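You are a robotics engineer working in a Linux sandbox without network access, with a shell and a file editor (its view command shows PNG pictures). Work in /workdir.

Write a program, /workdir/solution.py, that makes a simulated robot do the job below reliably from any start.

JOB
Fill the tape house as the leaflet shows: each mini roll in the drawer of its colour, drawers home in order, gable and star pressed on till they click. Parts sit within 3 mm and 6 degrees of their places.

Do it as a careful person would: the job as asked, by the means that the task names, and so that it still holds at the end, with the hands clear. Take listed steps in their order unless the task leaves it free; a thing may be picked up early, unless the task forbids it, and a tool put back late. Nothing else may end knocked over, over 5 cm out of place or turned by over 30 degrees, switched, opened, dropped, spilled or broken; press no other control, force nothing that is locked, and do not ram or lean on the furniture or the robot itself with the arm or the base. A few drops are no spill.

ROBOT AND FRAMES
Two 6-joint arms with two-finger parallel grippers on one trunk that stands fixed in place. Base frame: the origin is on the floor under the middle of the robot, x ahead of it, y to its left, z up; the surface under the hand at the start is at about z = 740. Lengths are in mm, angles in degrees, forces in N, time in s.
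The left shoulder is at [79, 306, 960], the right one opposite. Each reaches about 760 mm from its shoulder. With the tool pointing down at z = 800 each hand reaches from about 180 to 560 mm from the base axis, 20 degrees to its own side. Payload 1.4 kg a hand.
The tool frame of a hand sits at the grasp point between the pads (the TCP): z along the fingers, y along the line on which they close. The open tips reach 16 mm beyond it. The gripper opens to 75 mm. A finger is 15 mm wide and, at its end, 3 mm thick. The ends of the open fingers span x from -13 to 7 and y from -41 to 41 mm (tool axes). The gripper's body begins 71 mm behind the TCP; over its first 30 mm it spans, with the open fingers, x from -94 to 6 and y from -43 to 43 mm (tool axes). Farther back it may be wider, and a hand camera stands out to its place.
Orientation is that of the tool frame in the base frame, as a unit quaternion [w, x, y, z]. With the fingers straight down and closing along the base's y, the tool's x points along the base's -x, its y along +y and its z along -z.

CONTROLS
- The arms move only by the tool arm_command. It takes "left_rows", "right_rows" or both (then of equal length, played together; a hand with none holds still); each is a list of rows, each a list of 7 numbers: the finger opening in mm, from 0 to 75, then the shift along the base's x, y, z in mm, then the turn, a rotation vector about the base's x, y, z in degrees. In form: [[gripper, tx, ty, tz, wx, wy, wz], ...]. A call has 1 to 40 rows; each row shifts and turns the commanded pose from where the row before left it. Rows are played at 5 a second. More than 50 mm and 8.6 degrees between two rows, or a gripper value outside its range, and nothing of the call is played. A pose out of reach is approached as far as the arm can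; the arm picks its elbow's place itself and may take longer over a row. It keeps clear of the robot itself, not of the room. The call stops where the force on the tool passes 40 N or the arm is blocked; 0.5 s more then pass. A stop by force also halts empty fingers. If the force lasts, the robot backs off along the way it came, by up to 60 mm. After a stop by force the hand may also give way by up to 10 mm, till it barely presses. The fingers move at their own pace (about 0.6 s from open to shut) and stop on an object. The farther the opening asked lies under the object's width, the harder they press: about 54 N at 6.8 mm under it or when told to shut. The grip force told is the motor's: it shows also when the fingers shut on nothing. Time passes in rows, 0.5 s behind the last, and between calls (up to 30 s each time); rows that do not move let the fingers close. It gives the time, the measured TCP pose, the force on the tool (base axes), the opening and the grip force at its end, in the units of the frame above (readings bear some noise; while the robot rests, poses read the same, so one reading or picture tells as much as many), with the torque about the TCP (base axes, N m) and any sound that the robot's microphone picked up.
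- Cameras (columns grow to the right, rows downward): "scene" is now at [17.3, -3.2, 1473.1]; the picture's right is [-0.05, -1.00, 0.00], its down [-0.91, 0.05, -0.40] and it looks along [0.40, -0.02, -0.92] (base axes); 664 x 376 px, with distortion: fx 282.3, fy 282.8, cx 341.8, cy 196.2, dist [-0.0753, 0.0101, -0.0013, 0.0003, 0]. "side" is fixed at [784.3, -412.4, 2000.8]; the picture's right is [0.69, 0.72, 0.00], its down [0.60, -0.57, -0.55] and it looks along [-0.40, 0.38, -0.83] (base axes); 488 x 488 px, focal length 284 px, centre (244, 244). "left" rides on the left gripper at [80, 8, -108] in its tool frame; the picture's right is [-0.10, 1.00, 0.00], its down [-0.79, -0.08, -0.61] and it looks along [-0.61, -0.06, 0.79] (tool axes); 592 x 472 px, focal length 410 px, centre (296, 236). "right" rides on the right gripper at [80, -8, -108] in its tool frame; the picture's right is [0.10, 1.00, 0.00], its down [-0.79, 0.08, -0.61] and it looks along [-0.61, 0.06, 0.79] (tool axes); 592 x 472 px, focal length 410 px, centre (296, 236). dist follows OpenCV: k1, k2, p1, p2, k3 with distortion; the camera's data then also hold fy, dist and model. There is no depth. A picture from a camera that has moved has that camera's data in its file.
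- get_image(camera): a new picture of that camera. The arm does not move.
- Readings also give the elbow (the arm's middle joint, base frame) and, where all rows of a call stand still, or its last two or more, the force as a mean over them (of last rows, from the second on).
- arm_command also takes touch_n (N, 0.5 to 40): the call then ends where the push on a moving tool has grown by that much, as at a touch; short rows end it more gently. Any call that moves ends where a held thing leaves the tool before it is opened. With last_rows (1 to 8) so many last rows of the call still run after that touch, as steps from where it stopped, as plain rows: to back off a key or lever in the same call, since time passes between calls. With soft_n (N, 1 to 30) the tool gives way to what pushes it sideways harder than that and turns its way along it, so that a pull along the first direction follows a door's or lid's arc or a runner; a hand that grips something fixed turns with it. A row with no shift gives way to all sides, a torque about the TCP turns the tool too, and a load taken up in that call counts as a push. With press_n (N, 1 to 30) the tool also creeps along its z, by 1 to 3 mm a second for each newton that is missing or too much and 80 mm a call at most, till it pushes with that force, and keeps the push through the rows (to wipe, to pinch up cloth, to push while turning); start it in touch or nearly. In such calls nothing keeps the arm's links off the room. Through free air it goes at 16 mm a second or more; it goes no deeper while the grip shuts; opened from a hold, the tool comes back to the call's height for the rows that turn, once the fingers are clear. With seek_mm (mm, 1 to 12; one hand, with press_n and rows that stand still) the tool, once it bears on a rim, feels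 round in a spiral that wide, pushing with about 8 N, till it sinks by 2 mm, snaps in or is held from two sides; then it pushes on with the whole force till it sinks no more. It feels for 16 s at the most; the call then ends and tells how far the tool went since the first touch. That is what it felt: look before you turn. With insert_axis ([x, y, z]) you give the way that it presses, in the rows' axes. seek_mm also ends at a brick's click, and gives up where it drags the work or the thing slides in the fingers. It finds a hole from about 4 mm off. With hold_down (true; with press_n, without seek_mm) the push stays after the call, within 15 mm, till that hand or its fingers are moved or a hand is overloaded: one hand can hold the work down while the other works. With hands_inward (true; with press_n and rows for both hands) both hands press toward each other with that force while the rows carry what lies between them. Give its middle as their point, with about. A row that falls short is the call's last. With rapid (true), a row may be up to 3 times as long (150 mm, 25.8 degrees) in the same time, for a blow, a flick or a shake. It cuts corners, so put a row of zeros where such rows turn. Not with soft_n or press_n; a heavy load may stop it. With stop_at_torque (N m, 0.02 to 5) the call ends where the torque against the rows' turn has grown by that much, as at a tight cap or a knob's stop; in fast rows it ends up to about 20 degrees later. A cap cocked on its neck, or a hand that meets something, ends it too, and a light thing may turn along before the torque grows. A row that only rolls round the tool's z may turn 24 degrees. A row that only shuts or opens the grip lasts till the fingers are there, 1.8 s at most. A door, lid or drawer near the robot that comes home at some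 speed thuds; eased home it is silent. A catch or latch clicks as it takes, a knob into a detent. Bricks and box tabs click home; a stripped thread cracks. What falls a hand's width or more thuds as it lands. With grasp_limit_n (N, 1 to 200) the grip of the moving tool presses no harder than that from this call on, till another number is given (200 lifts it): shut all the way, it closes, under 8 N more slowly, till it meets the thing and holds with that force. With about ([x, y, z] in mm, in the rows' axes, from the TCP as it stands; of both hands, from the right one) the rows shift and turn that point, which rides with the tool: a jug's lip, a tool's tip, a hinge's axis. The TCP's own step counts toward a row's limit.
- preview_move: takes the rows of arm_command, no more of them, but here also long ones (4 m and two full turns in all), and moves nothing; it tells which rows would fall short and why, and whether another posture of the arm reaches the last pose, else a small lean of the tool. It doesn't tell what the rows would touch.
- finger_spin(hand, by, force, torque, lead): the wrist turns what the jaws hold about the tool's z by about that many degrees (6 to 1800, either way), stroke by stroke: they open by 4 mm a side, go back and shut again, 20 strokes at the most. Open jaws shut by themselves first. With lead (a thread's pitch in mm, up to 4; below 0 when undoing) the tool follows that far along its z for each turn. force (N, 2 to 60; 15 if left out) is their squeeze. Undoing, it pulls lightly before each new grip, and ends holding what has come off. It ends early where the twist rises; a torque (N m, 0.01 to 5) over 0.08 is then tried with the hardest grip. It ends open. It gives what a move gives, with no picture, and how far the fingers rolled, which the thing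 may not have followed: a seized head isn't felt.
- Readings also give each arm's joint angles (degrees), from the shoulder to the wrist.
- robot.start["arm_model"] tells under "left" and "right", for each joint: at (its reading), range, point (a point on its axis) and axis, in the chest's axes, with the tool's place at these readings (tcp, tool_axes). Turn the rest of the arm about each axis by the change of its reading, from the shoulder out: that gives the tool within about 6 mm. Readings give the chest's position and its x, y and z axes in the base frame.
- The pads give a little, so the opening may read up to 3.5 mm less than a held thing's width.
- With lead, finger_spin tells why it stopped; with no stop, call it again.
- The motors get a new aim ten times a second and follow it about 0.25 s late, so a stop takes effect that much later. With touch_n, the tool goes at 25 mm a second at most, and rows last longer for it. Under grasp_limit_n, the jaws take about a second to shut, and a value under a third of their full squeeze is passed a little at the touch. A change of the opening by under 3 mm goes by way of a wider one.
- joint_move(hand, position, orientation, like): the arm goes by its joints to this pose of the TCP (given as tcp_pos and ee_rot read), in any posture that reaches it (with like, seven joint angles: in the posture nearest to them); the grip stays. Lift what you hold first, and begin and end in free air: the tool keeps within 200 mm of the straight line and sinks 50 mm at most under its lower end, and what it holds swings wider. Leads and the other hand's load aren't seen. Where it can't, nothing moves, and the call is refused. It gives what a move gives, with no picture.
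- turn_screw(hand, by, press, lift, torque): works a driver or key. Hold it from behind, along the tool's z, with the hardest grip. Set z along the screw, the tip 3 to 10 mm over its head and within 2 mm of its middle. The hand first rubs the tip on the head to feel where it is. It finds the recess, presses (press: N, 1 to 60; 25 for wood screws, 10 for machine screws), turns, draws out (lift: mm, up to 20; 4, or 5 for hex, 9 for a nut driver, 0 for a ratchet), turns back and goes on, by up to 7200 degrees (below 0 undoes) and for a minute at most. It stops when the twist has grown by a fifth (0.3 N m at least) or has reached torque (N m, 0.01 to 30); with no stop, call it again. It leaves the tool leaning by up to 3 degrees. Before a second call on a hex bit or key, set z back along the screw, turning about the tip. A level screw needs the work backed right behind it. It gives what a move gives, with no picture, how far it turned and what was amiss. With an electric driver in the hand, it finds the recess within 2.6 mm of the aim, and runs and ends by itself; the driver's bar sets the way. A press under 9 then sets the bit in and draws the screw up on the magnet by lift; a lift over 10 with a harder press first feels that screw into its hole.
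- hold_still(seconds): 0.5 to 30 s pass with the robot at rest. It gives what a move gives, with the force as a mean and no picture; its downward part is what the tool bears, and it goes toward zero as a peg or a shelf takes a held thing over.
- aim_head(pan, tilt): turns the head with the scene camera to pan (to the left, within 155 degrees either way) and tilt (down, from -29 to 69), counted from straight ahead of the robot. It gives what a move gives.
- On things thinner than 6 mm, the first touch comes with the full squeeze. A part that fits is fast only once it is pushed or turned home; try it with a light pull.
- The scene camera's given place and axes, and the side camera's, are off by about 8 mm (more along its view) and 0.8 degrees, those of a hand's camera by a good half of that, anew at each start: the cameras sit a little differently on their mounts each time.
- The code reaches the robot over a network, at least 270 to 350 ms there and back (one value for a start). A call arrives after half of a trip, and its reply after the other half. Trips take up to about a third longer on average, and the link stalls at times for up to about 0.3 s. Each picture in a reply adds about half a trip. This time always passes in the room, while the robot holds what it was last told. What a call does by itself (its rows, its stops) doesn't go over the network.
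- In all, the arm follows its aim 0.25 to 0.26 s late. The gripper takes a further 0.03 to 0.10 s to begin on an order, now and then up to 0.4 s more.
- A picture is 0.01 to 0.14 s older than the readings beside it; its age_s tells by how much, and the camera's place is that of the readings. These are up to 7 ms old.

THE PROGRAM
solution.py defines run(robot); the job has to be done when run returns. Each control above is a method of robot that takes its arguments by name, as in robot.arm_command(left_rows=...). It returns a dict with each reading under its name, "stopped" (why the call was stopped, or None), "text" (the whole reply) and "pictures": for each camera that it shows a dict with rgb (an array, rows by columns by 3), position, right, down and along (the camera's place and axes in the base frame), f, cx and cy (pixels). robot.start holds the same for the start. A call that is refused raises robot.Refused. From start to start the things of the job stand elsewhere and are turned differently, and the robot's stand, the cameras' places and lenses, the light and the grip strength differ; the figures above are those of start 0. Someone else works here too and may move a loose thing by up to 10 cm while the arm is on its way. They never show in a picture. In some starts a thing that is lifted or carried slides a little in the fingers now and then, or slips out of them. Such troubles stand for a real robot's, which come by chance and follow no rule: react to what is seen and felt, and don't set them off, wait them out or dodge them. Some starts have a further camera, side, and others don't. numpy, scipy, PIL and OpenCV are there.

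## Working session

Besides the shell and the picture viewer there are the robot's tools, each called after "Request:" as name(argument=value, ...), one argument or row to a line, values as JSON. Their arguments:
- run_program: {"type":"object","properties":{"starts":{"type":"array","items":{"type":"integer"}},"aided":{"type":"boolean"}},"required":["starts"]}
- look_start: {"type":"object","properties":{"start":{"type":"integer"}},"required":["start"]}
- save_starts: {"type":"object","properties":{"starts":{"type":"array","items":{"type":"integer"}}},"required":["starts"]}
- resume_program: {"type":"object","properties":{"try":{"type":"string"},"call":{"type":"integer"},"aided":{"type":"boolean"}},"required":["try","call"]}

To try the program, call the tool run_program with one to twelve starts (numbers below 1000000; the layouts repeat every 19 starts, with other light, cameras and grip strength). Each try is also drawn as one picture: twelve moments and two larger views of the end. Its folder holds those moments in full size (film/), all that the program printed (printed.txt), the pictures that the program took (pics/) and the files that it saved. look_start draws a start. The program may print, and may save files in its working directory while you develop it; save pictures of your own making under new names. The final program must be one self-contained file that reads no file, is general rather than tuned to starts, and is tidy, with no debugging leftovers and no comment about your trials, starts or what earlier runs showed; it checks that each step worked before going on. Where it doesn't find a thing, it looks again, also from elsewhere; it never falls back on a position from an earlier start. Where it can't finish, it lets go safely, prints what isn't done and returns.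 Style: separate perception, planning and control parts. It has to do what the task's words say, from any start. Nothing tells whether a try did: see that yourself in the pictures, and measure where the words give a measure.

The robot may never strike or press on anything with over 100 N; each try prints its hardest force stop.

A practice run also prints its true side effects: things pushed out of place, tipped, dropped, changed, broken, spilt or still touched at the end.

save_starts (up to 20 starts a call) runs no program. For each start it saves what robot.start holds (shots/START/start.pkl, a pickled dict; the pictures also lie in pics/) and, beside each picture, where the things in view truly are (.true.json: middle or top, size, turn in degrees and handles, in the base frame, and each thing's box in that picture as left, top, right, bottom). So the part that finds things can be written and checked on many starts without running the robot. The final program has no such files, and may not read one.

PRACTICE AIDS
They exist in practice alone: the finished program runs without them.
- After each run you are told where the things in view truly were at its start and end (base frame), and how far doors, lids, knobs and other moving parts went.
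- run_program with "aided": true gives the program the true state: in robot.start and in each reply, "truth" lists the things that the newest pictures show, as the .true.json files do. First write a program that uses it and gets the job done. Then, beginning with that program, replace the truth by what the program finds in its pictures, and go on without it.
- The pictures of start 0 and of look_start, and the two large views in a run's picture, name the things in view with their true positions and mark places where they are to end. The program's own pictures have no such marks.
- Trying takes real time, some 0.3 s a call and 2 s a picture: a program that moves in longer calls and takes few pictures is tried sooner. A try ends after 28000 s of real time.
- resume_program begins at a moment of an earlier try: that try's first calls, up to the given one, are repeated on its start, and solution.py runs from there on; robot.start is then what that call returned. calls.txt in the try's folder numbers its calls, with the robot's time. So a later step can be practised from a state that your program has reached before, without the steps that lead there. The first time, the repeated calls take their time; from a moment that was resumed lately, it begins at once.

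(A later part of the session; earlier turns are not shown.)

View /workdir/v/a.png

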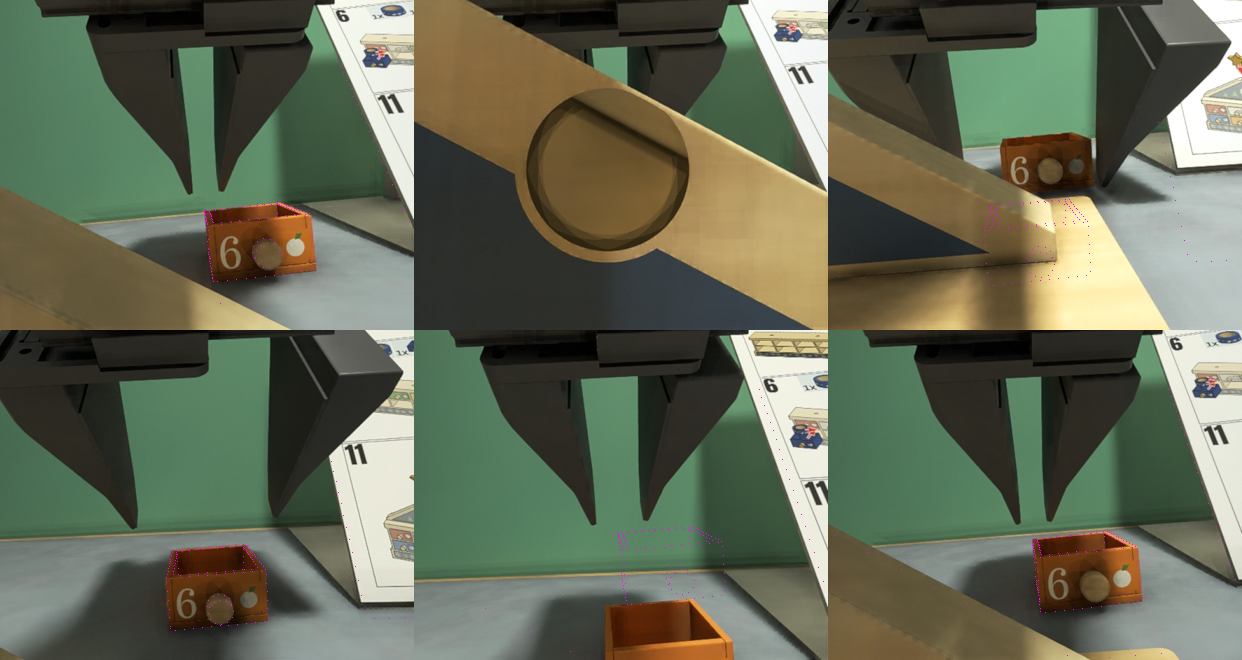

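```bash
cd /workdir/dev; cat > r6.py <<'E'
from replay import *
import lib
run=sys.argv[1];name=sys.argv[2];ns=[int(a) for a in sys.argv[3:]]
def setup(G):
    ob=G['World'].observe
    def observe(s,arm,pic,wanted=()):
        n=G['R'].n;t=[t for t in s.things if str(t)==name]
        if n in ns and t:
            t=t[0];b=t.pose.copy();cam=arm.camera.copy()
        v=ob(s,arm,pic,wanted)
        if n in ns and t:
            print(n,arm.name,'J',arm.joints.round(1),'thing',b[:3,3].round(),'->',t.pose[:3,3].round(),'cam',cam[:3,3].round(),'pitch %.1f'%np.degrees(np.arcsin(cam[2,2])),'->',arm.camera[:3,3].round(),'%.1f'%np.degrees(np.arcsin(arm.camera[2,2])),bool(t.sighting))
        return v
    G['World'].observe=observe
G=replay(run,max(ns)+1,setup=setup,quiet=True)
E
python3 r6.py ../runs/022_start41 'orange drawer' 44 46 48 49 51 411 414 415 417 419 422 424 426 427 429 432 434 436 438 440 | cut -c1-220; python3 r2.py ../runs/022_start41 413 415 | cut -c1-200;  python3 r2.py ../runs/022_start41 425 427 | cut -c1-200; sed -n 1,306p src/50_world.py
```

```text
44 left J [ 9.7 71.3 48.7  4.  99.6  9.2] thing [762. 192. 740.] -> [761. 192. 740.] cam [604. 210. 792.] pitch 0.3 -> [605. 210. 793.] 0.4 True
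46 left J [ 10.4  71.3  48.7   4.  102.    9.2] thing [761. 192. 740.] -> [761. 192. 740.] cam [604. 206. 792.] pitch 0.6 -> [604. 206. 792.] 0.6 True
48 left J [  9.7  72.9  50.1   0.8 100.4   9.1] thing [761. 192. 740.] -> [761. 192. 740.] cam [603. 210. 772.] pitch 0.6 -> [603. 210. 772.] 0.6 False
49 left J [  9.7  72.9  50.1   0.8 100.4   9.1] thing [761. 192. 740.] -> [761. 192. 740.] cam [603. 210. 772.] pitch 0.6 -> [603. 210. 772.] 0.6 False
51 left J [14.3 46.5 61.8 38.7 88.3  0.8] thing [761. 192. 740.] -> [746. 191. 740.] cam [478. 202. 942.] pitch -23.1 -> [477. 203. 942.] -23.1 True
414 left J [ 12.   80.7  25.   25.8 103.1  15.1] thing [750. 192. 740.] -> [750. 192. 740.] cam [599. 178. 809.] pitch -6.2 -> [599. 178. 808.] -6.2 False
415 left J [ 12.   80.8  24.9  26.  103.1  15.1] thing [750. 192. 740.] -> [750. 192. 740.] cam [598. 178. 808.] pitch -6.4 -> [598. 178. 808.] -6.4 False
417 left J [ 16.9  48.8  54.7  46.3 104.4  30.1] thing [750. 192. 740.] -> [750. 192. 740.] cam [477. 138. 952.] pitch -22.0 -> [477. 138. 952.] -22.0 False
419 left J [ 16.9  49.3  56.6  45.  104.5  30.3] thing [750. 192. 740.] -> [745. 192. 740.] cam [475. 139. 941.] pitch -22.9 -> [474. 139. 941.] -22.9 True
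422 left J [ 12.4  79.3  30.1  23.1 104.3  15.9] thing [745. 192. 740.] -> [753. 191. 740.] cam [593. 176. 798.] pitch -6.8 -> [593. 176. 798.] -6.8 True
424 left J [ 12.2  81.5  21.4  27.5 103.9  15.4] thing [753. 191. 740.] -> [760. 189. 740.] cam [602. 176. 817.] pitch -5.0 -> [602. 176. 816.] -5.0 True
426 left J [ 10.5  73.6  41.8  12.6 103.2  12.9] thing [760. 189. 740.] -> [760. 189. 740.] cam [600. 197. 799.] pitch -2.9 -> [600. 197. 799.] -2.9 False
427 left J [ 10.5  73.   41.5  11.3 103.3  12.9] thing [760. 189. 740.] -> [760. 189. 740.] cam [606. 196. 806.] pitch -0.8 -> [606. 196. 806.] -0.8 False
429 left J [14.3 46.3 61.9 38.8 88.8  1.4] thing [760. 189. 740.] -> [746. 192. 740.] cam [477. 203. 943.] pitch -23.2 -> [477. 204. 943.] -23.1 True
432 left J [ 12.1  79.6  28.1  24.1 103.3  14.9] thing [746. 192. 740.] -> [753. 191. 740.] cam [596. 179. 804.] pitch -6.5 -> [596. 179. 805.] -6.4 True
434 left J [ 12.4  81.4  23.6  26.9 103.8  15.2] thing [753. 191. 740.] -> [761. 190. 740.] cam [598. 177. 809.] pitch -6.3 -> [598. 177. 808.] -6.3 True
436 left J [ 10.2  73.1  41.3  11.1 102.1  12. ] thing [761. 190. 740.] -> [749. 192. 740.] cam [607. 200. 806.] pitch -0.8 -> [608. 200. 806.] -0.8 True
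438 left J [ 10.6  69.3  50.6   6.9 103.1  13. ] thing [749. 192. 740.] -> [749. 191. 740.] cam [593. 199. 799.] pitch -1.8 -> [593. 199. 798.] -1.8 True
440 left J [ 11.3  69.   50.9   7.2 105.4  13.1] thing [749. 191. 740.] -> [749. 191. 740.] cam [590. 196. 799.] pitch -1.7 -> [590. 196. 799.] -1.7 True
Stopped, as the orange drawer has moved. Not done: the orange roll and drawer; the purple roll and drawer; the pink roll and drawer; the gable; putting the gable's rest back; the star; putting the star's block back; the 
calls 441 t 754.3 cpu 75
413 arm l n=18 g=68-68 d=[330.6  70.4 -17.8] tcp=[737.2, 182.8, 810.7] F=[-7.9, 0.7, 1.3]  None 
      H[494.0, 21.0, 787.0] -91.0 l0(-3,-2,1) m0(-3,-2,1) l1(-2,-1,1) m1(-1,-1,1) l2(-1,0,1) m2(-1,1,1) l3(-0,0,1) m3(-0,-1,1) l4(-1,-1,1) m4(-2,-2,1) 
414 get  
      H[494.0, 21.0, 787.0] -91.0 l0(-3,-2,1) m0(-3,-2,1) l1(-2,-1,1) m1(-1,-1,1) l2(-1,0,1) m2(-1,1,1) l3(-0,0,1) m3(-0,-1,1) l4(-1,-1,1) m4(-2,-2,1) 
415 get  
      H[494.0, 21.0, 787.0] -91.0 l0(-3,-2,1) m0(-3,-2,1) l1(-2,-1,1) m1(-1,-1,1) l2(-1,0,1) m2(-1,1,1) l3(-0,0,1) m3(-0,-1,1) l4(-1,-1,1) m4(-2,-2,1) 
425 arm l n=5 g=12-12 d=[ 3.5 20.4  1.3] tcp=[734.1, 204.3, 796.9] F=[9.9, -2.7, -1.9]  None 
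      H[494.0, 21.0, 787.0] -91.0 l0(-3,-2,1) m0(-3,-2,1) l1(-2,-1,1) m1(-1,-1,1) l2(-1,0,1) m2(-1,1,1) l3(-0,0,1) m3(-0,-1,1) l4(-1,-1,1) m4(-2,-2,1) 
426 get  
      H[494.0, 21.0, 787.0] -91.0 l0(-3,-2,1) m0(-3,-2,1) l1(-2,-1,1) m1(-1,-1,1) l2(-1,0,1) m2(-1,1,1) l3(-0,0,1) m3(-0,-1,1) l4(-1,-1,1) m4(-2,-2,1) 
427 get  
      H[494.0, 21.0, 787.0] -91.0 l0(-3,-2,1) m0(-3,-2,1) l1(-2,-1,1) m1(-1,-1,1) l2(-1,0,1) m2(-1,1,1) l3(-0,0,1) m3(-0,-1,1) l4(-1,-1,1) m4(-2,-2,1) 
# =============================================================================
# Perception: the things on the table, followed from picture to picture
# =============================================================================

LEAST_SUPPORT = {ROLL: 0.52, DRAWER: 0.46, HOUSE: 0.48, FULL_HOLDER: 0.5, FULL_BLOCK: 0.4, LEAFLET: 0.75,
                 HOLDER: 0.4, BLOCK: 0.4, GABLE: 0.4, STAR: 0.4}
LOST = 5  # A thing that has been missed so often is looked for.
TABLE_SPOTS = box(np.arange(240, 830, 25), np.arange(-725, 726, 25), [TABLE + 12])


class View:
    """A picture, the arm that took it, and the things that have been recognised in it."""

    def __init__(self, world, arm, picture):
        self.world, self.arm, self.picture = world, arm, picture
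        self.found = []

    def hands(self):
        back = inverse(self.arm.camera)
        return [part for arm in self.world.arms for part in hand_parts(back @ arm.pose, arm.opening)]

    def screens(self, but=()):
        back = inverse(self.arm.camera)
        return self.hands() + [(thing.shape, back @ thing.pose) for thing in self.world.things
                               if thing not in but and not thing.missed]

    def guess(self, thing):
        return inverse(self.arm.camera) @ thing.pose

    def rates(self, thing):
        """A thing's step in its own frame, as the camera sees it, for a unit of each unknown."""
        return step_map(inverse(thing.pose)) @ (thing.rates() - self.arm.rates() - self.arm.mount_rates())

    def doubt(self, thing):
        return self.world.estimate.doubt(self.rates(thing))

    def measurement(self, thing, sighting):
        rates, miss, noise = sighting.measurement(self.guess(thing))
        return rates @ self.rates(thing), miss, noise

    def coverage(self, thing):
        """About how many pixels of a thing's edges lie in the picture."""
        points = carry(self.guess(thing), thing.shape.points[::3])
        inside = self.picture.sees(points, ()) & (points[:, 2] < SIGHT + 100)
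        return thing.shape.solids.radius * (inside * self.picture.focal / points[:, 2]).mean()

    def white(self):
        """The tint of the table, which is nearly grey."""
        points = carry(inverse(self.arm.camera), TABLE_SPOTS)
        points = points[self.picture.sees(points, self.screens())]
        colours = self.picture.at(self.picture.rgb, self.picture.pixels(points)) if len(points) else np.zeros((0, 3))
        colours = colours[colours.max(axis=1) < 250]
        return np.median(-np.diff(np.log(colours + 8.0)), axis=0) if len(colours) > 10 else np.zeros(2)

    def tint(self, sighting):
        colour = sighting.colour()
        return None if colour is None else -np.diff(colour) - self.white

    def vividness(self, sighting):
        """How much support a small part may lack, as its colour is too full to be that of wood or of the table."""
        tint = self.tint(sighting) if sighting.shape in SMALL else None
        return 0.0 if tint is None else np.clip(np.linalg.norm(tint) - 0.45, 0.0, 0.14)


class World:
    """Keeps the list of things, and brings it up to date with each picture."""

    def __init__(self):
        self.estimate = Estimate()
        self.arms, self.things, self.spare_slots = [], [], []
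        self.unseen = np.ones(len(TABLE_SPOTS))
        self.rims = {}

    def create(self, shape):
        slot = self.spare_slots.pop() if self.spare_slots else self.estimate.add(np.zeros(6), np.zeros(6))
        self.things.append(Thing(shape, self.estimate, slot))
        return self.things[-1]

    def remove(self, thing):
        for borne in self.borne_by(thing):
            self.remove(borne)
        self.things.remove(thing)
        self.spare_slots.append(thing.slot)

    def borne_by(self, bearer):
        return [thing for thing in self.things if thing.bearer is bearer]

    def family(self, thing):
        """A thing and all that it bears."""
        return [thing, *(member for borne in self.borne_by(thing) for member in self.family(borne))]

    def shows(self, thing):
        """Whether the last picture showed a thing, or else the part that stands in it."""
        return any(member.sighting for member in (self.family(thing) if thing.shape in (HOLDER, BLOCK) else [thing]))

    def sought_as(self, thing):
        """The shape by which a thing is found anew."""
        full = [shape for shape, (stand, _, _) in STANDS.items() if stand is thing.shape]
        return full[0] if full and self.borne_by(thing) else thing.shape

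    def of(self, shape):
        return [thing for thing in self.things if thing.shape is shape]

    def observe(self, arm, picture, wanted=()):
        """Follows the known things in a picture, and searches it for missed things and for the wanted shapes."""
        view = View(self, arm, picture)
        arm.forget_wander()
        for thing in self.things:
            thing.sighting = None
        sizes = {thing: view.coverage(thing) * (0.3 if thing.shape in SMALL and thing.root.shape is HOUSE else 1)
                 for thing in self.things}
        for thing in sorted(self.things, key=sizes.get, reverse=True)[:10]:
            if sizes[thing] > 3:
                self.follow(view, thing)
        missed = [self.sought_as(thing) for thing in self.things if thing.missed and not thing.bearer]
        for shape in FINDERS:
            if shape in (*wanted, *missed):
                self.discover(view, shape)
        if wanted and not any(thing.name for thing in self.things):
            self.note_rim(view)
        if wanted:
            points = carry(inverse(arm.camera), TABLE_SPOTS)
            self.unseen *= 1 - 0.8 * plainness(points) * covered(picture, points, view.screens())
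        for thing in list(self.things):
            if thing in self.things and not (thing.name or thing.bearer) and thing.missed >= min(3, thing.seen):
                self.remove(thing)
        return view

    def note_rim(self, view):
        side = view.arm.chain.side
        rim = find_rim(view.picture, view.arm.camera, view.picture.silhouettes(view.hands(), 12), side)
        if rim[0] > max(4.0, 0.7 * self.rims.get(side, [0])[0]):
            self.rims[side] = rim

    def inside_rims(self, points):
        """How far points are from the table's sides, beyond which there may be walls."""
        ways = [side * (offset + slant * points[..., 0] - points[..., 1])
                for side, (_, offset, slant) in self.rims.items()]
        return np.min(ways + [np.full(points.shape[:-1], 1000.0)], axis=0)

    def calibrate(self, arm, picture):
        """Learns how the camera sits on its mount, from where the empty fingers show."""
        shape = joined(*((FINGERS[side], shift(y=side * arm.opening / 2)) for side in FINGERS))
        rates = -step_map(inverse(arm.pose)) @ arm.mount_rates()
        guess = inverse(arm.mount)
        sighting = Sighting(picture, shape, guess, self.estimate.doubt(rates), ())
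        if sighting.support > 0.4:
            own, miss, noise = sighting.measurement(guess)
            self.estimate.absorb(own @ rates, miss, noise)
        return sighting.support > 0.4

    def follow(self, view, thing):
        shape = self.sought_as(thing)
        guess, doubt = view.guess(thing), view.doubt(thing)
        screens = view.screens(but=self.family(thing) if shape in STANDS else [thing])
        if np.trace(doubt[:2, :2]) > 14.0 ** 2:
            return
        sighting = Sighting(view.picture, shape, guess, doubt, screens)
        if sighting.share < 0.18 and len(sighting.shown) < (30 if thing.bearer else 70):
            return
        least, held = LEAST_SUPPORT[shape], thing.root in self.arms
        plain = (sighting.share > 0.45 or len(sighting.shown) > 150) and sighting.distance < 0.85 * SIGHT
        if (plain or held) and sighting.support < least + 0.15:
            second = Sighting(view.picture, shape, guess, doubt + np.diag(thing.apparent(thing.play) ** 2), screens)
            if second.support > max(least, sighting.support + 0.1):
                sighting = second
                thing.loosen(thing.play)
        lopsided = sighting.balance < 0.4 * least and (thing.shape in SMALL or sighting.support < least + 0.05)
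        stowed = shape is DRAWER and thing.root.shape is HOUSE
        if sighting.support < least - max(0.12 * (plain or held), 0.18 * stowed, view.vividness(sighting)) or lopsided:
            thing.missed += plain
            return
        if thing.shape is HOUSE and not thing.name:
            twin = Sighting(view.picture, HOUSE, FINDERS[HOUSE].twins(sighting.pose)[1], doubt, screens)
            thing.side_votes[::2] += [one.support * one.evidence for one in (sighting, twin)]
            if thing.side_votes[2] > 1.1 * thing.side_votes[0]:
                return self.remove(thing)
        if self.estimate.surprise(*view.measurement(thing, sighting)) > 30:
            if not plain and not held:
                return
            self.estimate.loosen(view.arm.slot[ArmModel.WANDER], 2 * ArmModel.WANDER_SPREAD)
            thing.loosen(thing.play / 4 + floating(0.3, 0.3) * bool(thing.bearer))
        self.accept(view, thing, sighting)

    def accept(self, view, thing, sighting):
        self.estimate.absorb(*view.measurement(thing, sighting))
        thing.sighting, thing.seen, thing.missed = sighting, thing.seen + 1, 0
        view.found.append(thing)
        if thing.bearer or thing.shape not in SMALL:
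            return
        tint = view.tint(sighting)
        if tint is not None and sighting.share > 0.4:
            thing.tints.append(tint)
        if thing.shape is DRAWER:
            thing.side_votes += sighting.knob_votes()
            thing.spin(90 * thing.side_votes.argmax())

    def discover(self, view, shape):
        finder, picture = FINDERS[shape], view.picture
        hidden = picture.silhouettes(view.hands(), 12)
        hidden |= picture.silhouettes([(thing.shape, view.guess(thing)) for thing in view.found], 2)
        back = inverse(view.arm.camera)
        for candidate in back @ np.reshape(finder.candidates(picture, view.arm.camera, hidden), (-1, 4, 4)):
            place = self.on_table(view.arm.camera, candidate, finder)
            if any(overlapping(shape, place, other.shape, other.pose) for other in view.found):
                continue
            thing = self.create(shape)
            sighting = self.first_sighting(view, thing, place, finder)
            if sighting is None:
                self.remove(thing)
                continue
            self.accept(view, thing, sighting)
            if shape in STANDS:
                thing.shape, part, seat = STANDS[shape]
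                view.found.append(self.create(part))
                view.found[-1].put(thing, seat, floating(0.3, 0.3), floating(0.5, 1.0))
            self.identify(view, thing)
            if shape not in SMALL:
                break

    @staticmethod
    def on_table(camera, seen, finder):
        """The pose on the table that shows its outline where a pose in the camera's frame does."""
        place = camera @ seen @ finder.middle
        ray = carry(place, (0, 0, finder.level)) - camera[:3, 3]
        spot = camera[:3, 3] + ray * (TABLE + finder.level - camera[2, 3]) / ray[2]
        return upright(*spot[:2], TABLE, yaw_of(place)) @ inverse(finder.middle)

    def first_sighting(self, view, thing, place, finder):
        """Fits a newly created thing near a candidate's place; None unless it plainly is there."""
        shape, tries = thing.shape, []
        screens = view.hands() + [(other.shape, view.guess(other)) for other in self.things if other is not thing
                                  and not other.missed and (other in view.found or other.shape is not shape)]
        loose = sliding(150.0, 0.0 if shape is ROLL else 0.5 * finder.yaws[1])
        known = [yaw_of(other.pose) for other in self.things if other.name and self.sought_as(other) is shape]
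        twins = sorted(finder.twins(place), key=lambda twin: abs(wrap(yaw_of(twin) - (known or [0.0])[0])))
        for twin in twins[:1 + (shape is HOUSE)]:
            thing.put(None, twin, loose)
            doubt, guess = view.doubt(thing), view.guess(thing)
            middle = finder.middle @ shift(z=finder.level)
            ray = (guess @ middle)[:3, 3] @ guess[:3, :3]
            across = np.linalg.svd(ray[None])[2][1:] @ step_map(inverse(middle))[:3]
            noise = ((2.0 if shape is FULL_HOLDER else 0.8) * finder.cell) ** 2 * np.eye(2)
            doubt -= doubt @ across.T @ np.linalg.solve(across @ doubt @ across.T + noise, across @ doubt)
            tries.append((Sighting(view.picture, shape, guess, doubt, screens), twin))
        sighting, twin = max(tries, key=lambda one: one[0].support * one[0].evidence)
        least = LEAST_SUPPORT[shape] + 0.7 * max(0.0, 0.55 - sighting.share) - view.vividness(sighting)
        if sighting.support < least or sighting.balance < 0.7 * least or sighting.share < 0.3:
            return None
        thing.put(None, self.on_table(view.arm.camera, sighting.pose, finder), loose * (1, 1, 1, 1, 1, 3))
        return sighting if self.estimate.surprise(*view.measurement(thing, sighting)) < 25 else None

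    def identify(self, view, new):
        """If a discovered thing is one that is already listed, that one takes its place."""
        others = sorted((thing for thing in self.of(new.shape) if thing is not new),
                        key=lambda thing: gap(thing.pose, new.pose))
        old = next((thing for thing in others if thing.colour == new.colour
                    or gap(thing.pose, new.pose) < 22 and not thing.bearer), None)
        if old is None and (new.colour or new.shape not in SMALL) and not any(thing.name for thing in others):
            return
        if old and old not in view.found and old.root not in self.arms:
            same = self.merge(old, new)
            if same or old.missed or not old.name or not old.bearer and gap(old.pose, new.pose) < 130:
                old.slot, new.slot = new.slot, old.slot
                old.bearer, old.seat, old.play, old.side_votes = None, new.seat, new.play, new.side_votes
                old.sighting, old.seen, old.missed = new.sighting, old.seen * same + 1, 0
                old.tints = old.tints * same + new.tints
                view.found.append(old)
        self.remove(new)
        view.found[:] = [thing for thing in view.found if thing in self.things]

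    def merge(self, old, new):
        """Takes two things as standing at the same place, if that is believable."""
        rates = (step_map(pose(-new.pose[:3, 3])) @ (new.rates() - old.rates()))[:2]
        measurement = rates, (old.pose - new.pose)[:2, 3], 1.5 ** 2 * np.eye(2)
        if old.bearer or self.estimate.surprise(*measurement) > 16:
            return False
        self.estimate.absorb(*measurement)
        new.side_votes += np.roll(old.side_votes, -round((yaw_of(new.pose) - yaw_of(old.pose)) / 90))
        if new.shape is DRAWER:
            new.spin(90 * new.side_votes.argmax())
        return True

    def coloured(self, shape):
        """The surest thing of a shape for each colour that has been found."""
        return {thing.colour: thing for thing in sorted(self.of(shape), key=lambda thing: thing.seen)}


def plainness(points):
    """How well small things can be made out at points in a camera's frame, from 0 to 1."""
    return (2.0 - points[..., 2] / (0.5 * SIGHT)).clip(0, 1)


def covered(picture, points, screens):
    """Which spots on the table a picture shows, with some room around them."""
    pixels = picture.pixels(points)
    margin = 30 * picture.focal / points[:, 2:].clip(20)
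    inside = ((pixels > margin) & (pixels < picture.size - margin)).all(axis=1)
    return inside & picture.sees(points, screens)


def overlapping(shape, place, other_shape, other_place):
    """Whether two things could not both stand where they do."""
    points = carry(inverse(other_place) @ place, shape.skin)
    return other_shape.bulk.distance(points).min() < -5.0
```

```bash
cd /workdir/dev; cat > r7.py <<'E'
from m2 import *
import glob
rows=[]
for run in sorted(glob.glob('../runs/022_start*')):
    L=logs(run);st=L[0][2];tc={};last={}
    for h in('left','right'):
        C=Chain(1 if h=='left' else -1,[0,0,960.]);q=C.sharpen(np.delete(st[h+'_joint angles'],2),st[h+'_tcp_pos'])
        tc[h]=C,inverse(camera_of(st['pictures'][h]))@C.tool(q)
    for k,(n,kw,d) in enumerate(L[1:],1):
        if n=='arm_command':
            h='left' if 'left_rows' in kw else 'right';C=tc[h][0];last[h]=C.sharpen(np.delete(d[h+'_joint angles'],2),d[h+'_tcp_pos']),0,np.abs(np.array(kw[h+'_rows'])[:,1:4].sum(0)).max()
        elif n=='get_image':
            h=kw['camera'];C,X=tc[h];q=C.solve(camera_of(d['pictures'][h])@X)
            if h in last:
                a,b=C.tool(q),C.tool(last[h][0]);rows.append((int(run[-2:]),k,last[h][1],q[2],np.abs(q-last[h][0]).max(),np.linalg.norm((a-b)[:3,3]),np.linalg.norm(to_step(inverse(a)@b)[3:]),last[h][2]))
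                last[h]=q,last[h][1]+1,0
R=np.array(rows)
for lo,hi in((0,30),(30,40),(40,50),(50,70),(70,180)):
    for f in(0,1):
        m=(R[:,3]>lo)&(R[:,3]<=hi)&(R[:,2].clip(0,1)==f)
        if m.any(): print(lo,hi,f,m.sum(),'mm',np.percentile(R[m,5],[50,90,99,100]),'deg',np.percentile(R[m,6],[50,90,99,100]))
print(R[(R[:,5]>6)|(R[:,6]>1.5)].round(1)[:40])
print(R[(R[:,0]==41)&(R[:,1]>412)].round(1))
E
python3 r7.py;  SC=0.6 COLS=4 python3 sh1.py ../runs/022_start41 414 415 422 427 >/dev/null
```

```text
0 30 0 17 mm [ 0.807  7.232 10.233 10.703] deg [0.139 1.185 1.258 1.261]
0 30 1 3 mm [2.976 4.155 4.42  4.449] deg [0.377 0.549 0.588 0.592]
30 40 0 79 mm [ 0.539  1.096  6.819 13.654] deg [0.113 0.194 1.093 2.211]
30 40 1 3 mm [2.331 2.647 2.718 2.726] deg [0.363 0.366 0.367 0.367]
40 50 0 288 mm [0.587 1.058 2.607 7.17 ] deg [0.091 0.172 0.38  0.886]
40 50 1 15 mm [ 0.115  2.216 12.731 14.246] deg [0.008 0.298 1.943 2.183]
50 70 0 596 mm [0.588 1.035 1.714 5.689] deg [0.092 0.166 0.266 0.746]
50 70 1 11 mm [0.103 0.162 0.547 0.59 ] deg [0.006 0.013 0.067 0.073]
70 180 0 2443 mm [0.506 0.846 1.351 2.784] deg [0.087 0.155 0.259 0.406]
70 180 1 61 mm [0.214 0.427 1.136 1.411] deg [0.028 0.047 0.111 0.163]
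[[ 41.  414.    0.   25.    1.    7.8   1.2 330.6]
 [ 41.  421.    0.   30.8   1.2  13.7   2.2 134.9]
 [ 41.  424.    0.   21.4   0.7  10.7   1.3  23.3]
 [ 41.  426.    0.   41.8   1.1   7.2   0.9  20.4]
 [ 41.  427.    1.   41.5   1.4  14.2   2.2   0. ]
 [ 41.  431.    0.   28.2   0.5   6.9   1.1 136.3]
 [ 51.  290.    0.   26.4   0.5   6.2   1.1 173.7]]
[[ 41.  414.    0.   25.    1.    7.8   1.2 330.6]
 [ 41.  415.    1.   24.9   0.2   0.8   0.2   0. ]
 [ 41.  417.    0.   54.7   0.9   5.7   0.7 137.2]
 [ 41.  419.    0.   56.6   0.1   0.5   0.2  20. ]
 [ 41.  421.    0.   30.8   1.2  13.7   2.2 134.9]
 [ 41.  422.    1.   30.1   0.7   2.3   0.4   0. ]
 [ 41.  424.    0.   21.4   0.7  10.7   1.3  23.3]
 [ 41.  426.    0.   41.8   1.1   7.2   0.9  20.4]
 [ 41.  427.    1.   41.5   1.4  14.2   2.2   0. ]
 [ 41.  429.    0.   61.9   0.1   0.4   0.1 146.6]
 [ 41.  431.    0.   28.2   0.5   6.9   1.1 136.3]
 [ 41.  432.    1.   28.1   0.2   4.4   0.6   0. ]
 [ 41.  434.    0.   23.6   0.2   1.2   0.1  24.6]
 [ 41.  436.    0.   41.3   0.    0.4   0.1  29. ]
 [ 41.  438.    0.   50.6   0.1   0.4   0.1  13.7]
 [ 41.  440.    0.   50.9   0.1   0.5   0.1   3.7]]
```

View /workdir/v/a.png

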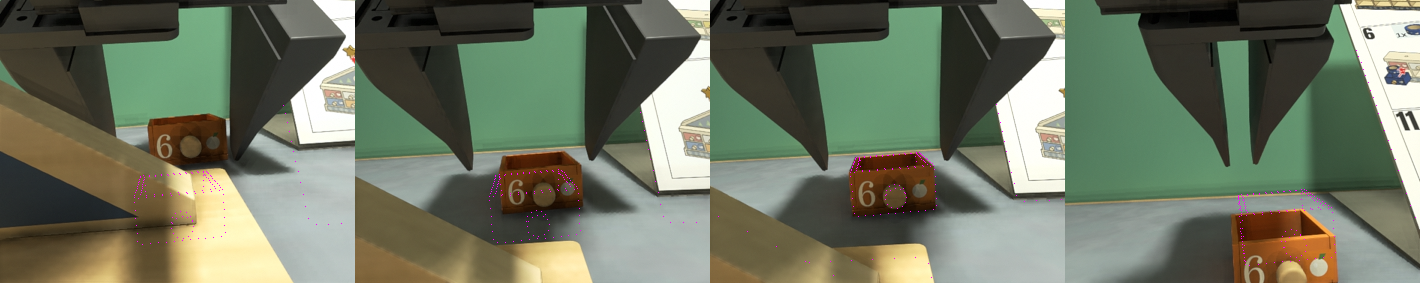

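```bash
cd /workdir/dev; grep -n -v "str err\|bring_near" ../runs/022_start46/notes.txt | cut -c1-130 | grep -n "white roll\|!!\|nudge\|find" | tail -40; grep -v "str err\|nudge\|see " ../runs/022_start52/notes.txt | cut -c1-150 | tail -16; cat src/80_survey.py
```

```text
9:25:[31 65]    nudge [-3.  -3.6 -2.6] -> [ 2.5 -0.9  0.1] J [1, 2, 3, 4, 5, 6]
12:29:[35 69]    nudge [-0.9 -2.1 -2.3] -> [-0.5  2.2 -1.7] J [1, 2, 3, 4, 5, 6]
19:39:[45 83] slide white roll Move(right c614 w0 tilt56 tw0@-2 -> [ 630. -427.] yaw-0 [])
20:40:[47 90]    see white roll 0.57/1.00 m0
21:41:[48 92]    nudge [-0.9  0.4 -3. ] -> [ 4.   0.6 -0.3] J [1, 2, 3, 4, 5, 6]
22:42:[49 92]    see white roll 0.59/1.00 m0
23:43:[50 94]    nudge [ 2.9  0.9 -0.5] -> [ 1.7 -0.7  0.9] J [1, 2, 3, 4, 5, 6]
24:44:[51 94]    see white roll 0.58/1.00 m0
25:45:[52 96]    nudge [ 1.1 -0.4  0.6] -> [ 1.4 -0.1  0.8] J [1, 2, 3, 4, 5, 6]
26:46:[53 96]    see white roll 0.59/1.00 m0
27:49:[57 108] find white roll
28:50:[85 156] !! the white roll cannot be found
29:51:[85 156] find white roll
30:52:[113 204] !! the white roll cannot be found
31:53:[113 204] find white roll
32:54:[141 253] !! the white roll cannot be found
33:55:[141 253] find white roll
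34:56:[169 302] !! the white roll cannot be found
35:57:[169 302] find white roll
36:58:[197 352] !! the white roll cannot be found
37:59:[197 352] find white roll
38:60:[225 402] !! the white roll cannot be found
39:61:[225 402] find white roll
40:62:[253 450] !! the white roll cannot be found
41:63:[253 450] find white roll
42:64:[281 499] !! the white roll cannot be found
43:65:[281 499] find white roll
44:66:[309 548] !! the white roll cannot be found
45:67:[309 548] find white roll
46:68:[337 597] !! the white roll cannot be found
47:69:[337 597] find white roll
48:70:[365 646] !! the white roll cannot be found
49:71:[365 646] find white roll
50:72:[393 695] !! the white roll cannot be found
51:73:[393 695] find white roll
52:74:[421 744] !! the white roll cannot be found
53:75:[421 744] find white roll
54:76:[449 793] !! the white roll cannot be found
55:77:[449 793] find white roll
56:78:[477 842] !! the white roll cannot be found
[731 1308]    feel (5.0, 1.0, -2.0, -1.0) -> 3.1 [-0.2 -0. ]
[733 1316]    feel (16.0, 0.35, -1.0, -0.5) -> 13.6 [-0.3  0.3]
[735 1322]    feel (30.0, 0.0, 0.75, 0.5) -> 24.4 [-0.3  0.9]
[735 1322] release left
[736 1324] push_home left house pink drawer
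[742 1337] mount gable house
[742 1337] !! there is no way to take the gable
[742 1337] mount gable house
[742 1337] !! there is no way to take the gable
[742 1337] mount gable house
[742 1337] !! there is no way to take the gable
[742 1337] mount gable house
[742 1337] !! there is no way to take the gable
[742 1337] mount gable house
[742 1337] !! there is no way to take the gable
[742 1337] GIVE UP 
# =============================================================================
# The job: finding the kit
# =============================================================================

LARGE = ((LEAFLET, LEAFLET), (FULL_HOLDER, HOLDER), (FULL_BLOCK, BLOCK), (HOUSE, HOUSE))


def missing_shapes(world):
    """The shapes of which not all things have been found for certain."""
    small = [shape for shape in SMALL
             if sum(thing.seen > 1 for colour, thing in world.coloured(shape).items() if colour) < len(COLOURS)]
    return small + [shape for shape, part in LARGE
                    if not any(thing.seen > (shape is not LEAFLET) for thing in world.of(part))]


def first_looks(world, arm):
    """Calibrates an arm's camera, and looks for the table's rim and the leaflet from well above all things."""
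    world.calibrate(arm, arm.picture())
    arm.set_grip(0.0)
    picture = arm.picture()
    world.calibrate(arm, picture)
    world.observe(arm, picture, missing_shapes(world))
    side = arm.chain.side
    above = upright(*arm.chain.shoulder[:2], 990.0, -12.0 * side) @ shift(290.0)
    for yaw in (30.0, 50.0):
        if side not in world.rims:
            arm.travel(above @ pointing(side * yaw, 5.0), alone=False)
            arm.look(*missing_shapes(world))
    arm.travel(shift(60.0, -70.0 * side) @ above @ pointing(-8.0 * side, 28.0), alone=False)
    arm.look(*missing_shapes(world))


def spots_near(place, radius):
    return np.linalg.norm(TABLE_SPOTS[:, :2] - place[:2, 3], axis=1) < radius


def look_around(world, weights, wanted):
    """Takes the picture that shows most of the weighted table spots."""
    weights = weights * (world.inside_rims(TABLE_SPOTS) > 15)
    arm, tool, shown = best_view(world, weights, highest_only=not world.of(LEAFLET))
    world.unseen *= 1 - 0.4 * shown
    with contextlib.suppress(NoWay):
        arm.travel(tool, alone=gap(arm.other.pose, tool) < 330)
        arm.look(*wanted)


def survey(world):
    """Looks over the table until the whole kit is known, and names its parts."""
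    for arm in world.arms:
        first_looks(world, arm)
    for count in range(48):
        if not missing_shapes(world):
            break
        unsure = sum(spots_near(thing.pose, 40) for thing in world.things if thing.seen < 2)
        weights = world.unseen / world.unseen.max()
        look_around(world, weights * (1 + 4 * unsure) + 40 * unsure * (count % 3 == 2), missing_shapes(world))
    else:
        raise Trouble("not all parts of the kit can be found")
    kit = {(shape, colour): thing for shape in SMALL for colour, thing in world.coloured(shape).items() if colour}
    for shape in (HOUSE, HOLDER, BLOCK, LEAFLET):
        kit[shape] = max(world.of(shape), key=lambda thing: thing.seen)
    kit.update({part.shape: part for stand in (HOLDER, BLOCK) for part in world.borne_by(kit[stand])})
    for key, thing in kit.items():
        thing.name = thing.colour or NOUNS[key]
    for thing in list(world.things):
        if not thing.name and not thing.bearer:
            world.remove(thing)
    return kit


def find(world, thing):
    """Looks for a thing that has gone missing, from where it was last seen outward."""
    world.unseen[:] = 1.0
    for count in range(14):
        if not thing.missed:
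            return
        near = sum(spots_near(thing.pose, radius) for radius in (45, 110, 110 + 25 * count ** 1.5))
        look_around(world, world.unseen * near ** 2, [world.sought_as(thing)])
    if thing.missed:
        raise Trouble(f"the {thing} cannot be found")
```

```bash
cd /workdir/dev; python3 - <<'E'
from m2 import *
L=logs('../runs/022_start46')
for k in (47,53,54,55,56,57,59,61):
    T=L[k][2].get('truth') or [];T=T if isinstance(T,list) else sum(T.values(),[])
    print(k,L[k][0],[(t['centre'],t.get('yaw'),t.get('size')) for t in T if t['name']=='mini roll' and t['centre'][1]<-330], L[k][2].get('right_tcp_pos'),L[k][2].get('heard'))
E
SC=0.7 COLS=3 python3 sh1.py ../runs/022_start46 53 57 59 61 63 65 | cut -c1-250|head -6
```

```text
47 get_image [] None None
53 get_image [] None None
54 arm_command [] [759.7, -302.1, 762.5] None
55 arm_command [([735.0, -332.0, 757.0], 131.0, [35.0, 35.0, 15.0])] [627.1, -442.3, 761.8] None
56 arm_command [([735.0, -332.0, 757.0], 131.0, [35.0, 35.0, 15.0])] [627.2, -441.4, 779.9] None
57 get_image [([735.0, -332.0, 757.0], 131.0, [35.0, 35.0, 15.0]), ([757.0, -481.0, 747.0], -120.0, [35.0, 35.0, 15.0])] None None
59 get_image [([735.0, -332.0, 757.0], 131.0, [35.0, 35.0, 15.0]), ([757.0, -481.0, 747.0], -120.0, [35.0, 35.0, 15.0]), ([636.0, -577.0, 747.0], 123.0, [35.0, 35.0, 15.0])] None None
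61 get_image [([735.0, -332.0, 757.0], 131.0, [35.0, 35.0, 15.0]), ([757.0, -481.0, 747.0], -120.0, [35.0, 35.0, 15.0]), ([636.0, -577.0, 747.0], 123.0, [35.0, 35.0, 15.0])] None None
53 [('leaflet', None, None, 0), ('roll', 'white', np.float64(0.59), 0)]
57 [('roll', 'green', None, 0), ('roll', 'yellow', None, 0), ('drawer', 'orange', np.float64(0.58), 0), ('leaflet', None, np.float64(0.8), 0), ("star's block", None, None, 0), ('star', None, None, 0), ('roll', 'white', None, 5), ('roll', 'blue', np.f
59 [('roll', 'green', None, 0), ('roll', 'yellow', None, 0), ('drawer', 'orange', np.float64(0.69), 0), ('leaflet', None, np.float64(0.84), 0), ('roll', 'purple', None, 0), ('drawer', 'red', np.float64(0.79), 0), ('house', None, None, 0), ("star's bl
61 [('roll', 'green', None, 0), ('roll', 'yellow', None, 0), ('drawer', 'orange', np.float64(0.68), 0), ('leaflet', None, np.float64(0.8), 0), ('roll', 'purple', None, 0), ('drawer', 'red', np.float64(0.77), 0), ('house', None, None, 0), ("star's blo
63 [('drawer', 'orange', np.float64(0.69), 0), ('leaflet', None, None, 0), ('roll', 'purple', np.float64(0.84), 0), ('drawer', 'red', np.float64(0.82), 0), ('drawer', 'blue', None, 0), ("star's block", None, np.float64(0.67), 0), ('star', None, np.fl
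65 [('drawer', 'orange', np.float64(0.78), 0), ('leaflet', None, None, 0), ('roll', 'pink', np.float64(0.56), 0), ('roll', 'purple', np.float64(0.9), 0), ('drawer', 'red', np.float64(0.75), 0), ('drawer', 'blue', np.float64(0.83), 0), ("star's block"
```

View /workdir/v/a.png

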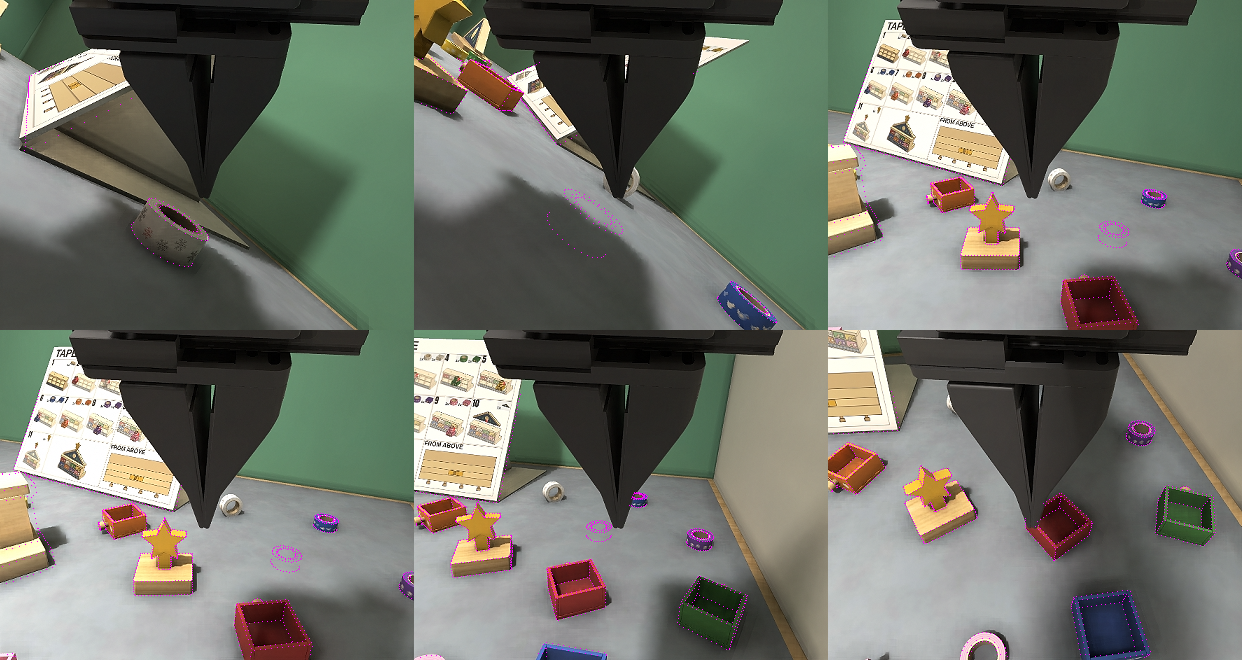

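```bash
cd /workdir/runs; for d in 02[12]_start*; do grep -v "str err\|nudge\|see " $d/notes.txt | grep -A1 "slide [a-z]* \(roll\|drawer\)" | grep -v "^--" | cut -c1-100 | paste - - | sed "s/^/${d#0} /" | cut -c1-170; done | head -60; echo; cat 022_start*/notes.txt | grep '!!' | sed 's/^[^!]*!! //' | sed 's/\(red\|white\|green\|yellow\|blue\|orange\|purple\|pink\) //' | sort | uniq -c | sort -rn
```

```text
22_start39 [36 56] slide green drawer Move(right c619 w3 tilt57 tw-12@-15 -> [ 566. -436.] yaw-100 [])	[46 69] clasp right green drawer Grasp(w3 tilt57)
22_start39 [499 851] slide orange drawer Move(right c609 w3 tilt51 tw0@22 -> [ 570. -185.] yaw59 [])	[504 865] clasp right orange drawer Grasp(w3 tilt51)
22_start40 [46 86] slide yellow drawer Move(left c640 w3 tilt54 tw0@-18 -> [654. 439.] yaw-74 [])	[49 92] !! the yellow drawer does not show where it should
22_start40 [51 96] slide yellow drawer Move(left c640 w3 tilt54 tw0@-18 -> [654. 439.] yaw-74 [])	[54 101] !! the yellow drawer does not show where it should
22_start40 [56 105] slide yellow drawer Move(left c641 w3 tilt54 tw0@-18 -> [654. 439.] yaw-74 [])	[59 110] !! the yellow drawer does not show where it should
22_start40 [61 114] slide yellow drawer Move(left c641 w3 tilt54 tw0@-18 -> [654. 439.] yaw-74 [])	[64 119] !! the yellow drawer does not show where it should
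22_start40 [66 123] slide yellow drawer Move(left c641 w3 tilt54 tw0@-18 -> [654. 439.] yaw-74 [])	[69 128] !! the yellow drawer does not show where it should
22_start40 [190 352] slide red drawer Move(right c610 w3 tilt51 tw0@-13 -> [ 585. -474.] yaw-86 [])	[199 364] !! the red drawer does not show where it should
22_start40 [205 376] slide red drawer Move(right c610 w3 tilt51 tw0@-13 -> [ 585. -477.] yaw-82 [])	[217 391] clasp right red drawer Grasp(w3 tilt51)
22_start40 [437 782] slide yellow drawer Move(left c640 w3 tilt51 tw-12@-13 -> [655. 439.] yaw-86 [])	[448 797] !! the yellow drawer does not show where it should
22_start40 [450 801] slide yellow drawer Move(left c640 w3 tilt54 tw-12@-14 -> [655. 439.] yaw-85 [])	[461 814] !! the yellow drawer does not show where it should
22_start40 [463 818] slide yellow drawer Move(left c639 w3 tilt54 tw-12@-14 -> [654. 439.] yaw-85 [])	[470 828] !! the yellow drawer does not show where it should
22_start40 [472 832] slide yellow drawer Move(left c633 w3 tilt51 tw0@-13 -> [650. 439.] yaw-72 [])	[475 837] !! the yellow drawer does not show where it should
22_start40 [477 841] slide yellow drawer Move(left c633 w3 tilt51 tw0@-13 -> [650. 439.] yaw-72 [])	[480 846] !! the yellow drawer does not show where it should
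22_start41 [42 69] slide orange drawer Move(left c685 w3 tilt54 tw0@22 -> [663.  93.] yaw5 [])	[49 79] !! the orange drawer does not show where it should
22_start41 [424 722] slide orange drawer Move(left c775 w3 tilt51 tw0@22 -> [699. 154.] yaw8 [])	[427 726] !! the orange drawer does not show where it should
22_start41 [434 738] slide orange drawer Move(left c778 w3 tilt51 tw0@22 -> [700. 155.] yaw7 [])	[440 749] !! the orange drawer has moved
22_start44 [32 55] slide white drawer Move(left c623 w3 tilt57 tw-36@15 -> [647. 273.] yaw47 [])	[42 70] clasp left white drawer Grasp(w3 tilt57)
22_start46 [45 83] slide white roll Move(right c614 w0 tilt56 tw0@-2 -> [ 630. -427.] yaw-0 [])	[57 108] find white roll
22_start47 [51 85] slide pink roll Move(right c618 w0 tilt56 tw0@-4 -> [ 604. -320.] yaw1 [])	[62 111] find pink roll
22_start47 [90 159] slide pink roll Move(right c612 w0 tilt50 tw0@-4 -> [ 587. -319.] yaw-0 [])	[104 189] find pink roll
22_start47 [156 278] slide purple drawer Move(left c621 w3 tilt57 tw-12@22 -> [586. 227.] yaw-0 [])	[168 294] clasp left purple drawer Grasp(w3 tilt57)
22_start50 [29 56] slide pink drawer Move(left c677 w3 tilt40 tw36@-19 -> [642. 117.] yaw-142 [])	[35 67] !! the pink drawer does not show where it should
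22_start50 [50 94] slide pink drawer Move(left c668 w3 tilt57 tw36@-22 -> [626. 116.] yaw-142 [])	[56 106] clasp left pink drawer Grasp(w3 tilt57)
22_start51 [228 474] slide white drawer Move(left c627 w3 tilt60 tw12@-22 -> [604. 333.] yaw-3 [])	[238 487] clasp left white drawer Grasp(w3 tilt60)
22_start53 [70 127] slide yellow drawer Move(left c638 w3 tilt60 tw-12@-23 -> [628. 305.] yaw-176 [])	[80 140] clasp left yellow drawer Grasp(w3 tilt60)
22_start53 [113 194] slide yellow roll Move(left c614 w0 tilt56 tw0@-4 -> [576. 299.] yaw0 [])	[122 216] find yellow roll
22_start55 [131 225] slide purple drawer Move(left c632 w3 tilt60 tw24@22 -> [605. 237.] yaw175 [])	[134 230] !! the purple drawer has moved
22_start55 [134 230] slide purple drawer Move(left c640 w3 tilt60 tw24@22 -> [613. 236.] yaw84 [])	[146 243] clasp left purple drawer Grasp(w3 tilt60)

     17 the drawer does not show where it should
     15 the roll cannot be found
     15 the left arm stopped: out of reach
     12 the right arm stopped: out of reach
      6 the drawer has moved
      5 there is no way to take the gable
      3 the roll does not show where it should
      3 the drawer catches on the house
      2 the house does not show where it should
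      2 the fingers did not close on the roll as they should
      2 a pose is out of reach
      1 the roll has moved
      1 the roll does not come over its drawer
      1 the right arm stopped: stopped in row 9 (right hand): the force on the tool passed its limit at 40 N (the readings are from after the stop); the commanded pose is now the measuone
      1 the right arm stopped: stopped in row 12 (right hand): the force on the tool passed its limit at 40 N (the readings are from after the stop); the commanded pose is now the measuone
      1 the left arm stopped: stopped in row 7 (left hand): the held thing left the tool; the commanded pose is now the measuone
      1 the left arm stopped: stopped in row 1 (left hand): the held thing left the tool; the commanded pose is now the measuone
      1 the gable's rest has moved
      1 not all parts of the kit can be found
```

```bash
cd /workdir/runs; grep -H '!!' 022_start*/notes.txt | grep -v "out of reach\|cannot be found\|no way to take" | grep -v "start4[01].*\(yellow\|orange\) drawer" | cut -c5-130; echo; grep -B14 -A12 "held thing left" 022_start*/notes.txt | grep -v "str err" | cut -c10-140
```

```text
start38/notes.txt:[547 963] !! the orange drawer catches on the house
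start39/notes.txt:[656 1130] !! the pink drawer has moved
start40/notes.txt:[146 280] !! the fingers did not close on the orange roll as they should
start40/notes.txt:[168 323] !! the right arm stopped: stopped in row 12 (right hand): the force on the tool passed its limit a
start40/notes.txt:[199 364] !! the red drawer does not show where it should
start40/notes.txt:[205 376] !! the right arm stopped: stopped in row 9 (right hand): the force on the tool passed its limit at
start44/notes.txt:[609 1036] !! the orange drawer catches on the house
start44/notes.txt:[701 1176] !! the house does not show where it should
start44/notes.txt:[825 1393] !! the left arm stopped: stopped in row 7 (left hand): the held thing left the tool; the commande
start44/notes.txt:[827 1395] !! the gable's rest has moved
start46/notes.txt:[27 53] !! the yellow roll has moved
start47/notes.txt:[222 394] !! the fingers did not close on the yellow roll as they should
start50/notes.txt:[35 67] !! the pink drawer does not show where it should
start50/notes.txt:[379 670] !! the blue drawer does not show where it should
start50/notes.txt:[550 984] !! the orange drawer catches on the house
start51/notes.txt:[114 251] !! not all parts of the kit can be found
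start51/notes.txt:[319 635] !! the house does not show where it should
start51/notes.txt:[675 1261] !! the orange drawer has moved
start52/notes.txt:[46 94] !! the left arm stopped: stopped in row 1 (left hand): the held thing left the tool; the commanded p
start52/notes.txt:[168 300] !! the red roll does not come over its drawer
start52/notes.txt:[689 1242] !! the pink roll does not show where it should
start53/notes.txt:[159 285] !! the orange drawer does not show where it should
start55/notes.txt:[75 128] !! the orange drawer has moved
start55/notes.txt:[77 131] !! the orange drawer has moved
start55/notes.txt:[134 230] !! the purple drawer has moved
start55/notes.txt:[359 610] !! the green roll does not show where it should
start55/notes.txt:[591 1010] !! the purple roll does not show where it should

44/notes.txt-[811 1365] push_home left house pink drawer
44/notes.txt-[814 1371]    see house 0.66/0.33 m0
44/notes.txt-[817 1377]    see house 0.77/0.35 m0 pink drawer 0.72/0.34 m0 [-0.8  0.3  0.  -0.   0.  -0.8]
44/notes.txt-[817 1377] mount gable house
44/notes.txt-[817 1377] slide gable's rest Move(left c189 w16 tilt54 tw-36@-46 -> [584. 386.] yaw-9 [])
44/notes.txt-[819 1383]    see gable's rest 0.58/0.69 m0
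44/notes.txt-[821 1386]    see gable's rest 0.52/0.87 m0
44/notes.txt-[822 1388]    nudge [-1.  -1.2 -3.2] -> [ 0.2 -1.   0.2] J [1, 2, 3, 4, 5, 6]
44/notes.txt-[823 1388]    see gable's rest 0.53/0.87 m0
44/notes.txt-[823 1388] clasp left gable's rest Grasp(w16 tilt54)
44/notes.txt:[825 1393] !! the left arm stopped: stopped in row 7 (left hand): the held thing left the tool; the commanded pose is 
44/notes.txt-[825 1393] mount gable house
44/notes.txt-[825 1393] slide gable's rest Move(left c190 w16 tilt54 tw-36@-46 -> [584. 386.] yaw-9 [])
44/notes.txt-[827 1395]    see gable's rest 0.66/0.56 m0
44/notes.txt-[827 1395] !! the gable's rest has moved
44/notes.txt-[827 1395] mount gable house
44/notes.txt-[827 1395] slide gable's rest Move(left c159 w16 tilt54 tw0@-46 -> [583. 333.] yaw-11 [])
44/notes.txt-[829 1399]    see gable's rest 0.71/0.69 m0
44/notes.txt-[831 1402]    see gable's rest 0.56/0.88 m0
44/notes.txt-[832 1404]    nudge [ 1.3 -0.5  3.3] -> [-4.1  1.5 -5.3] J [1, 2, 3, 4, 5, 6]
44/notes.txt-[833 1404]    see gable's rest 0.61/0.90 m0
44/notes.txt-[833 1404] clasp left gable's rest Grasp(w16 tilt54)

52/notes.txt-[38 75] bring_near red roll
52/notes.txt-[38 75] bring_near orange drawer
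52/notes.txt-[38 75] bring_near pink roll
52/notes.txt-[38 75] bring_near blue roll
52/notes.txt-[38 75] bring_near green roll
52/notes.txt-[38 75] stow red
52/notes.txt-[38 75] carry_out red roll Move(left c33 w35 tilt15 tw0@3 -> [550. 200.] yaw0 [])
52/notes.txt-[38 75] pick left red roll Grasp(w35 tilt15)
52/notes.txt-[41 86]    see red roll 0.62/1.00 m0
52/notes.txt-[43 88]    see red roll 0.67/1.00 m0
52/notes.txt-[45 90]    see red roll 0.69/1.00 m0
52/notes.txt-[45 90] clasp left red roll Grasp(w35 tilt15)
52/notes.txt:[46 94] !! the left arm stopped: stopped in row 1 (left hand): the held thing left the tool; the commanded pose is now
52/notes.txt-[46 94] stow red
52/notes.txt-[46 94] carry_out red roll Move(left c36 w35 tilt15 tw0@3 -> [550. 200.] yaw0 [])
52/notes.txt-[46 94] pick left red roll Grasp(w35 tilt15)
52/notes.txt-[48 97]    see red roll 0.62/1.00 m0
52/notes.txt-[50 100]    see red roll 0.66/1.00 m0
52/notes.txt-[52 102]    see red roll 0.65/1.00 m0
52/notes.txt-[52 102] clasp left red roll Grasp(w35 tilt15)
52/notes.txt-[55 106]    see red roll 0.69/0.95 m0 [-0.   0.1  0.8 -0.1 -0.1 -0. ]
52/notes.txt-[55 106] set_down left
```

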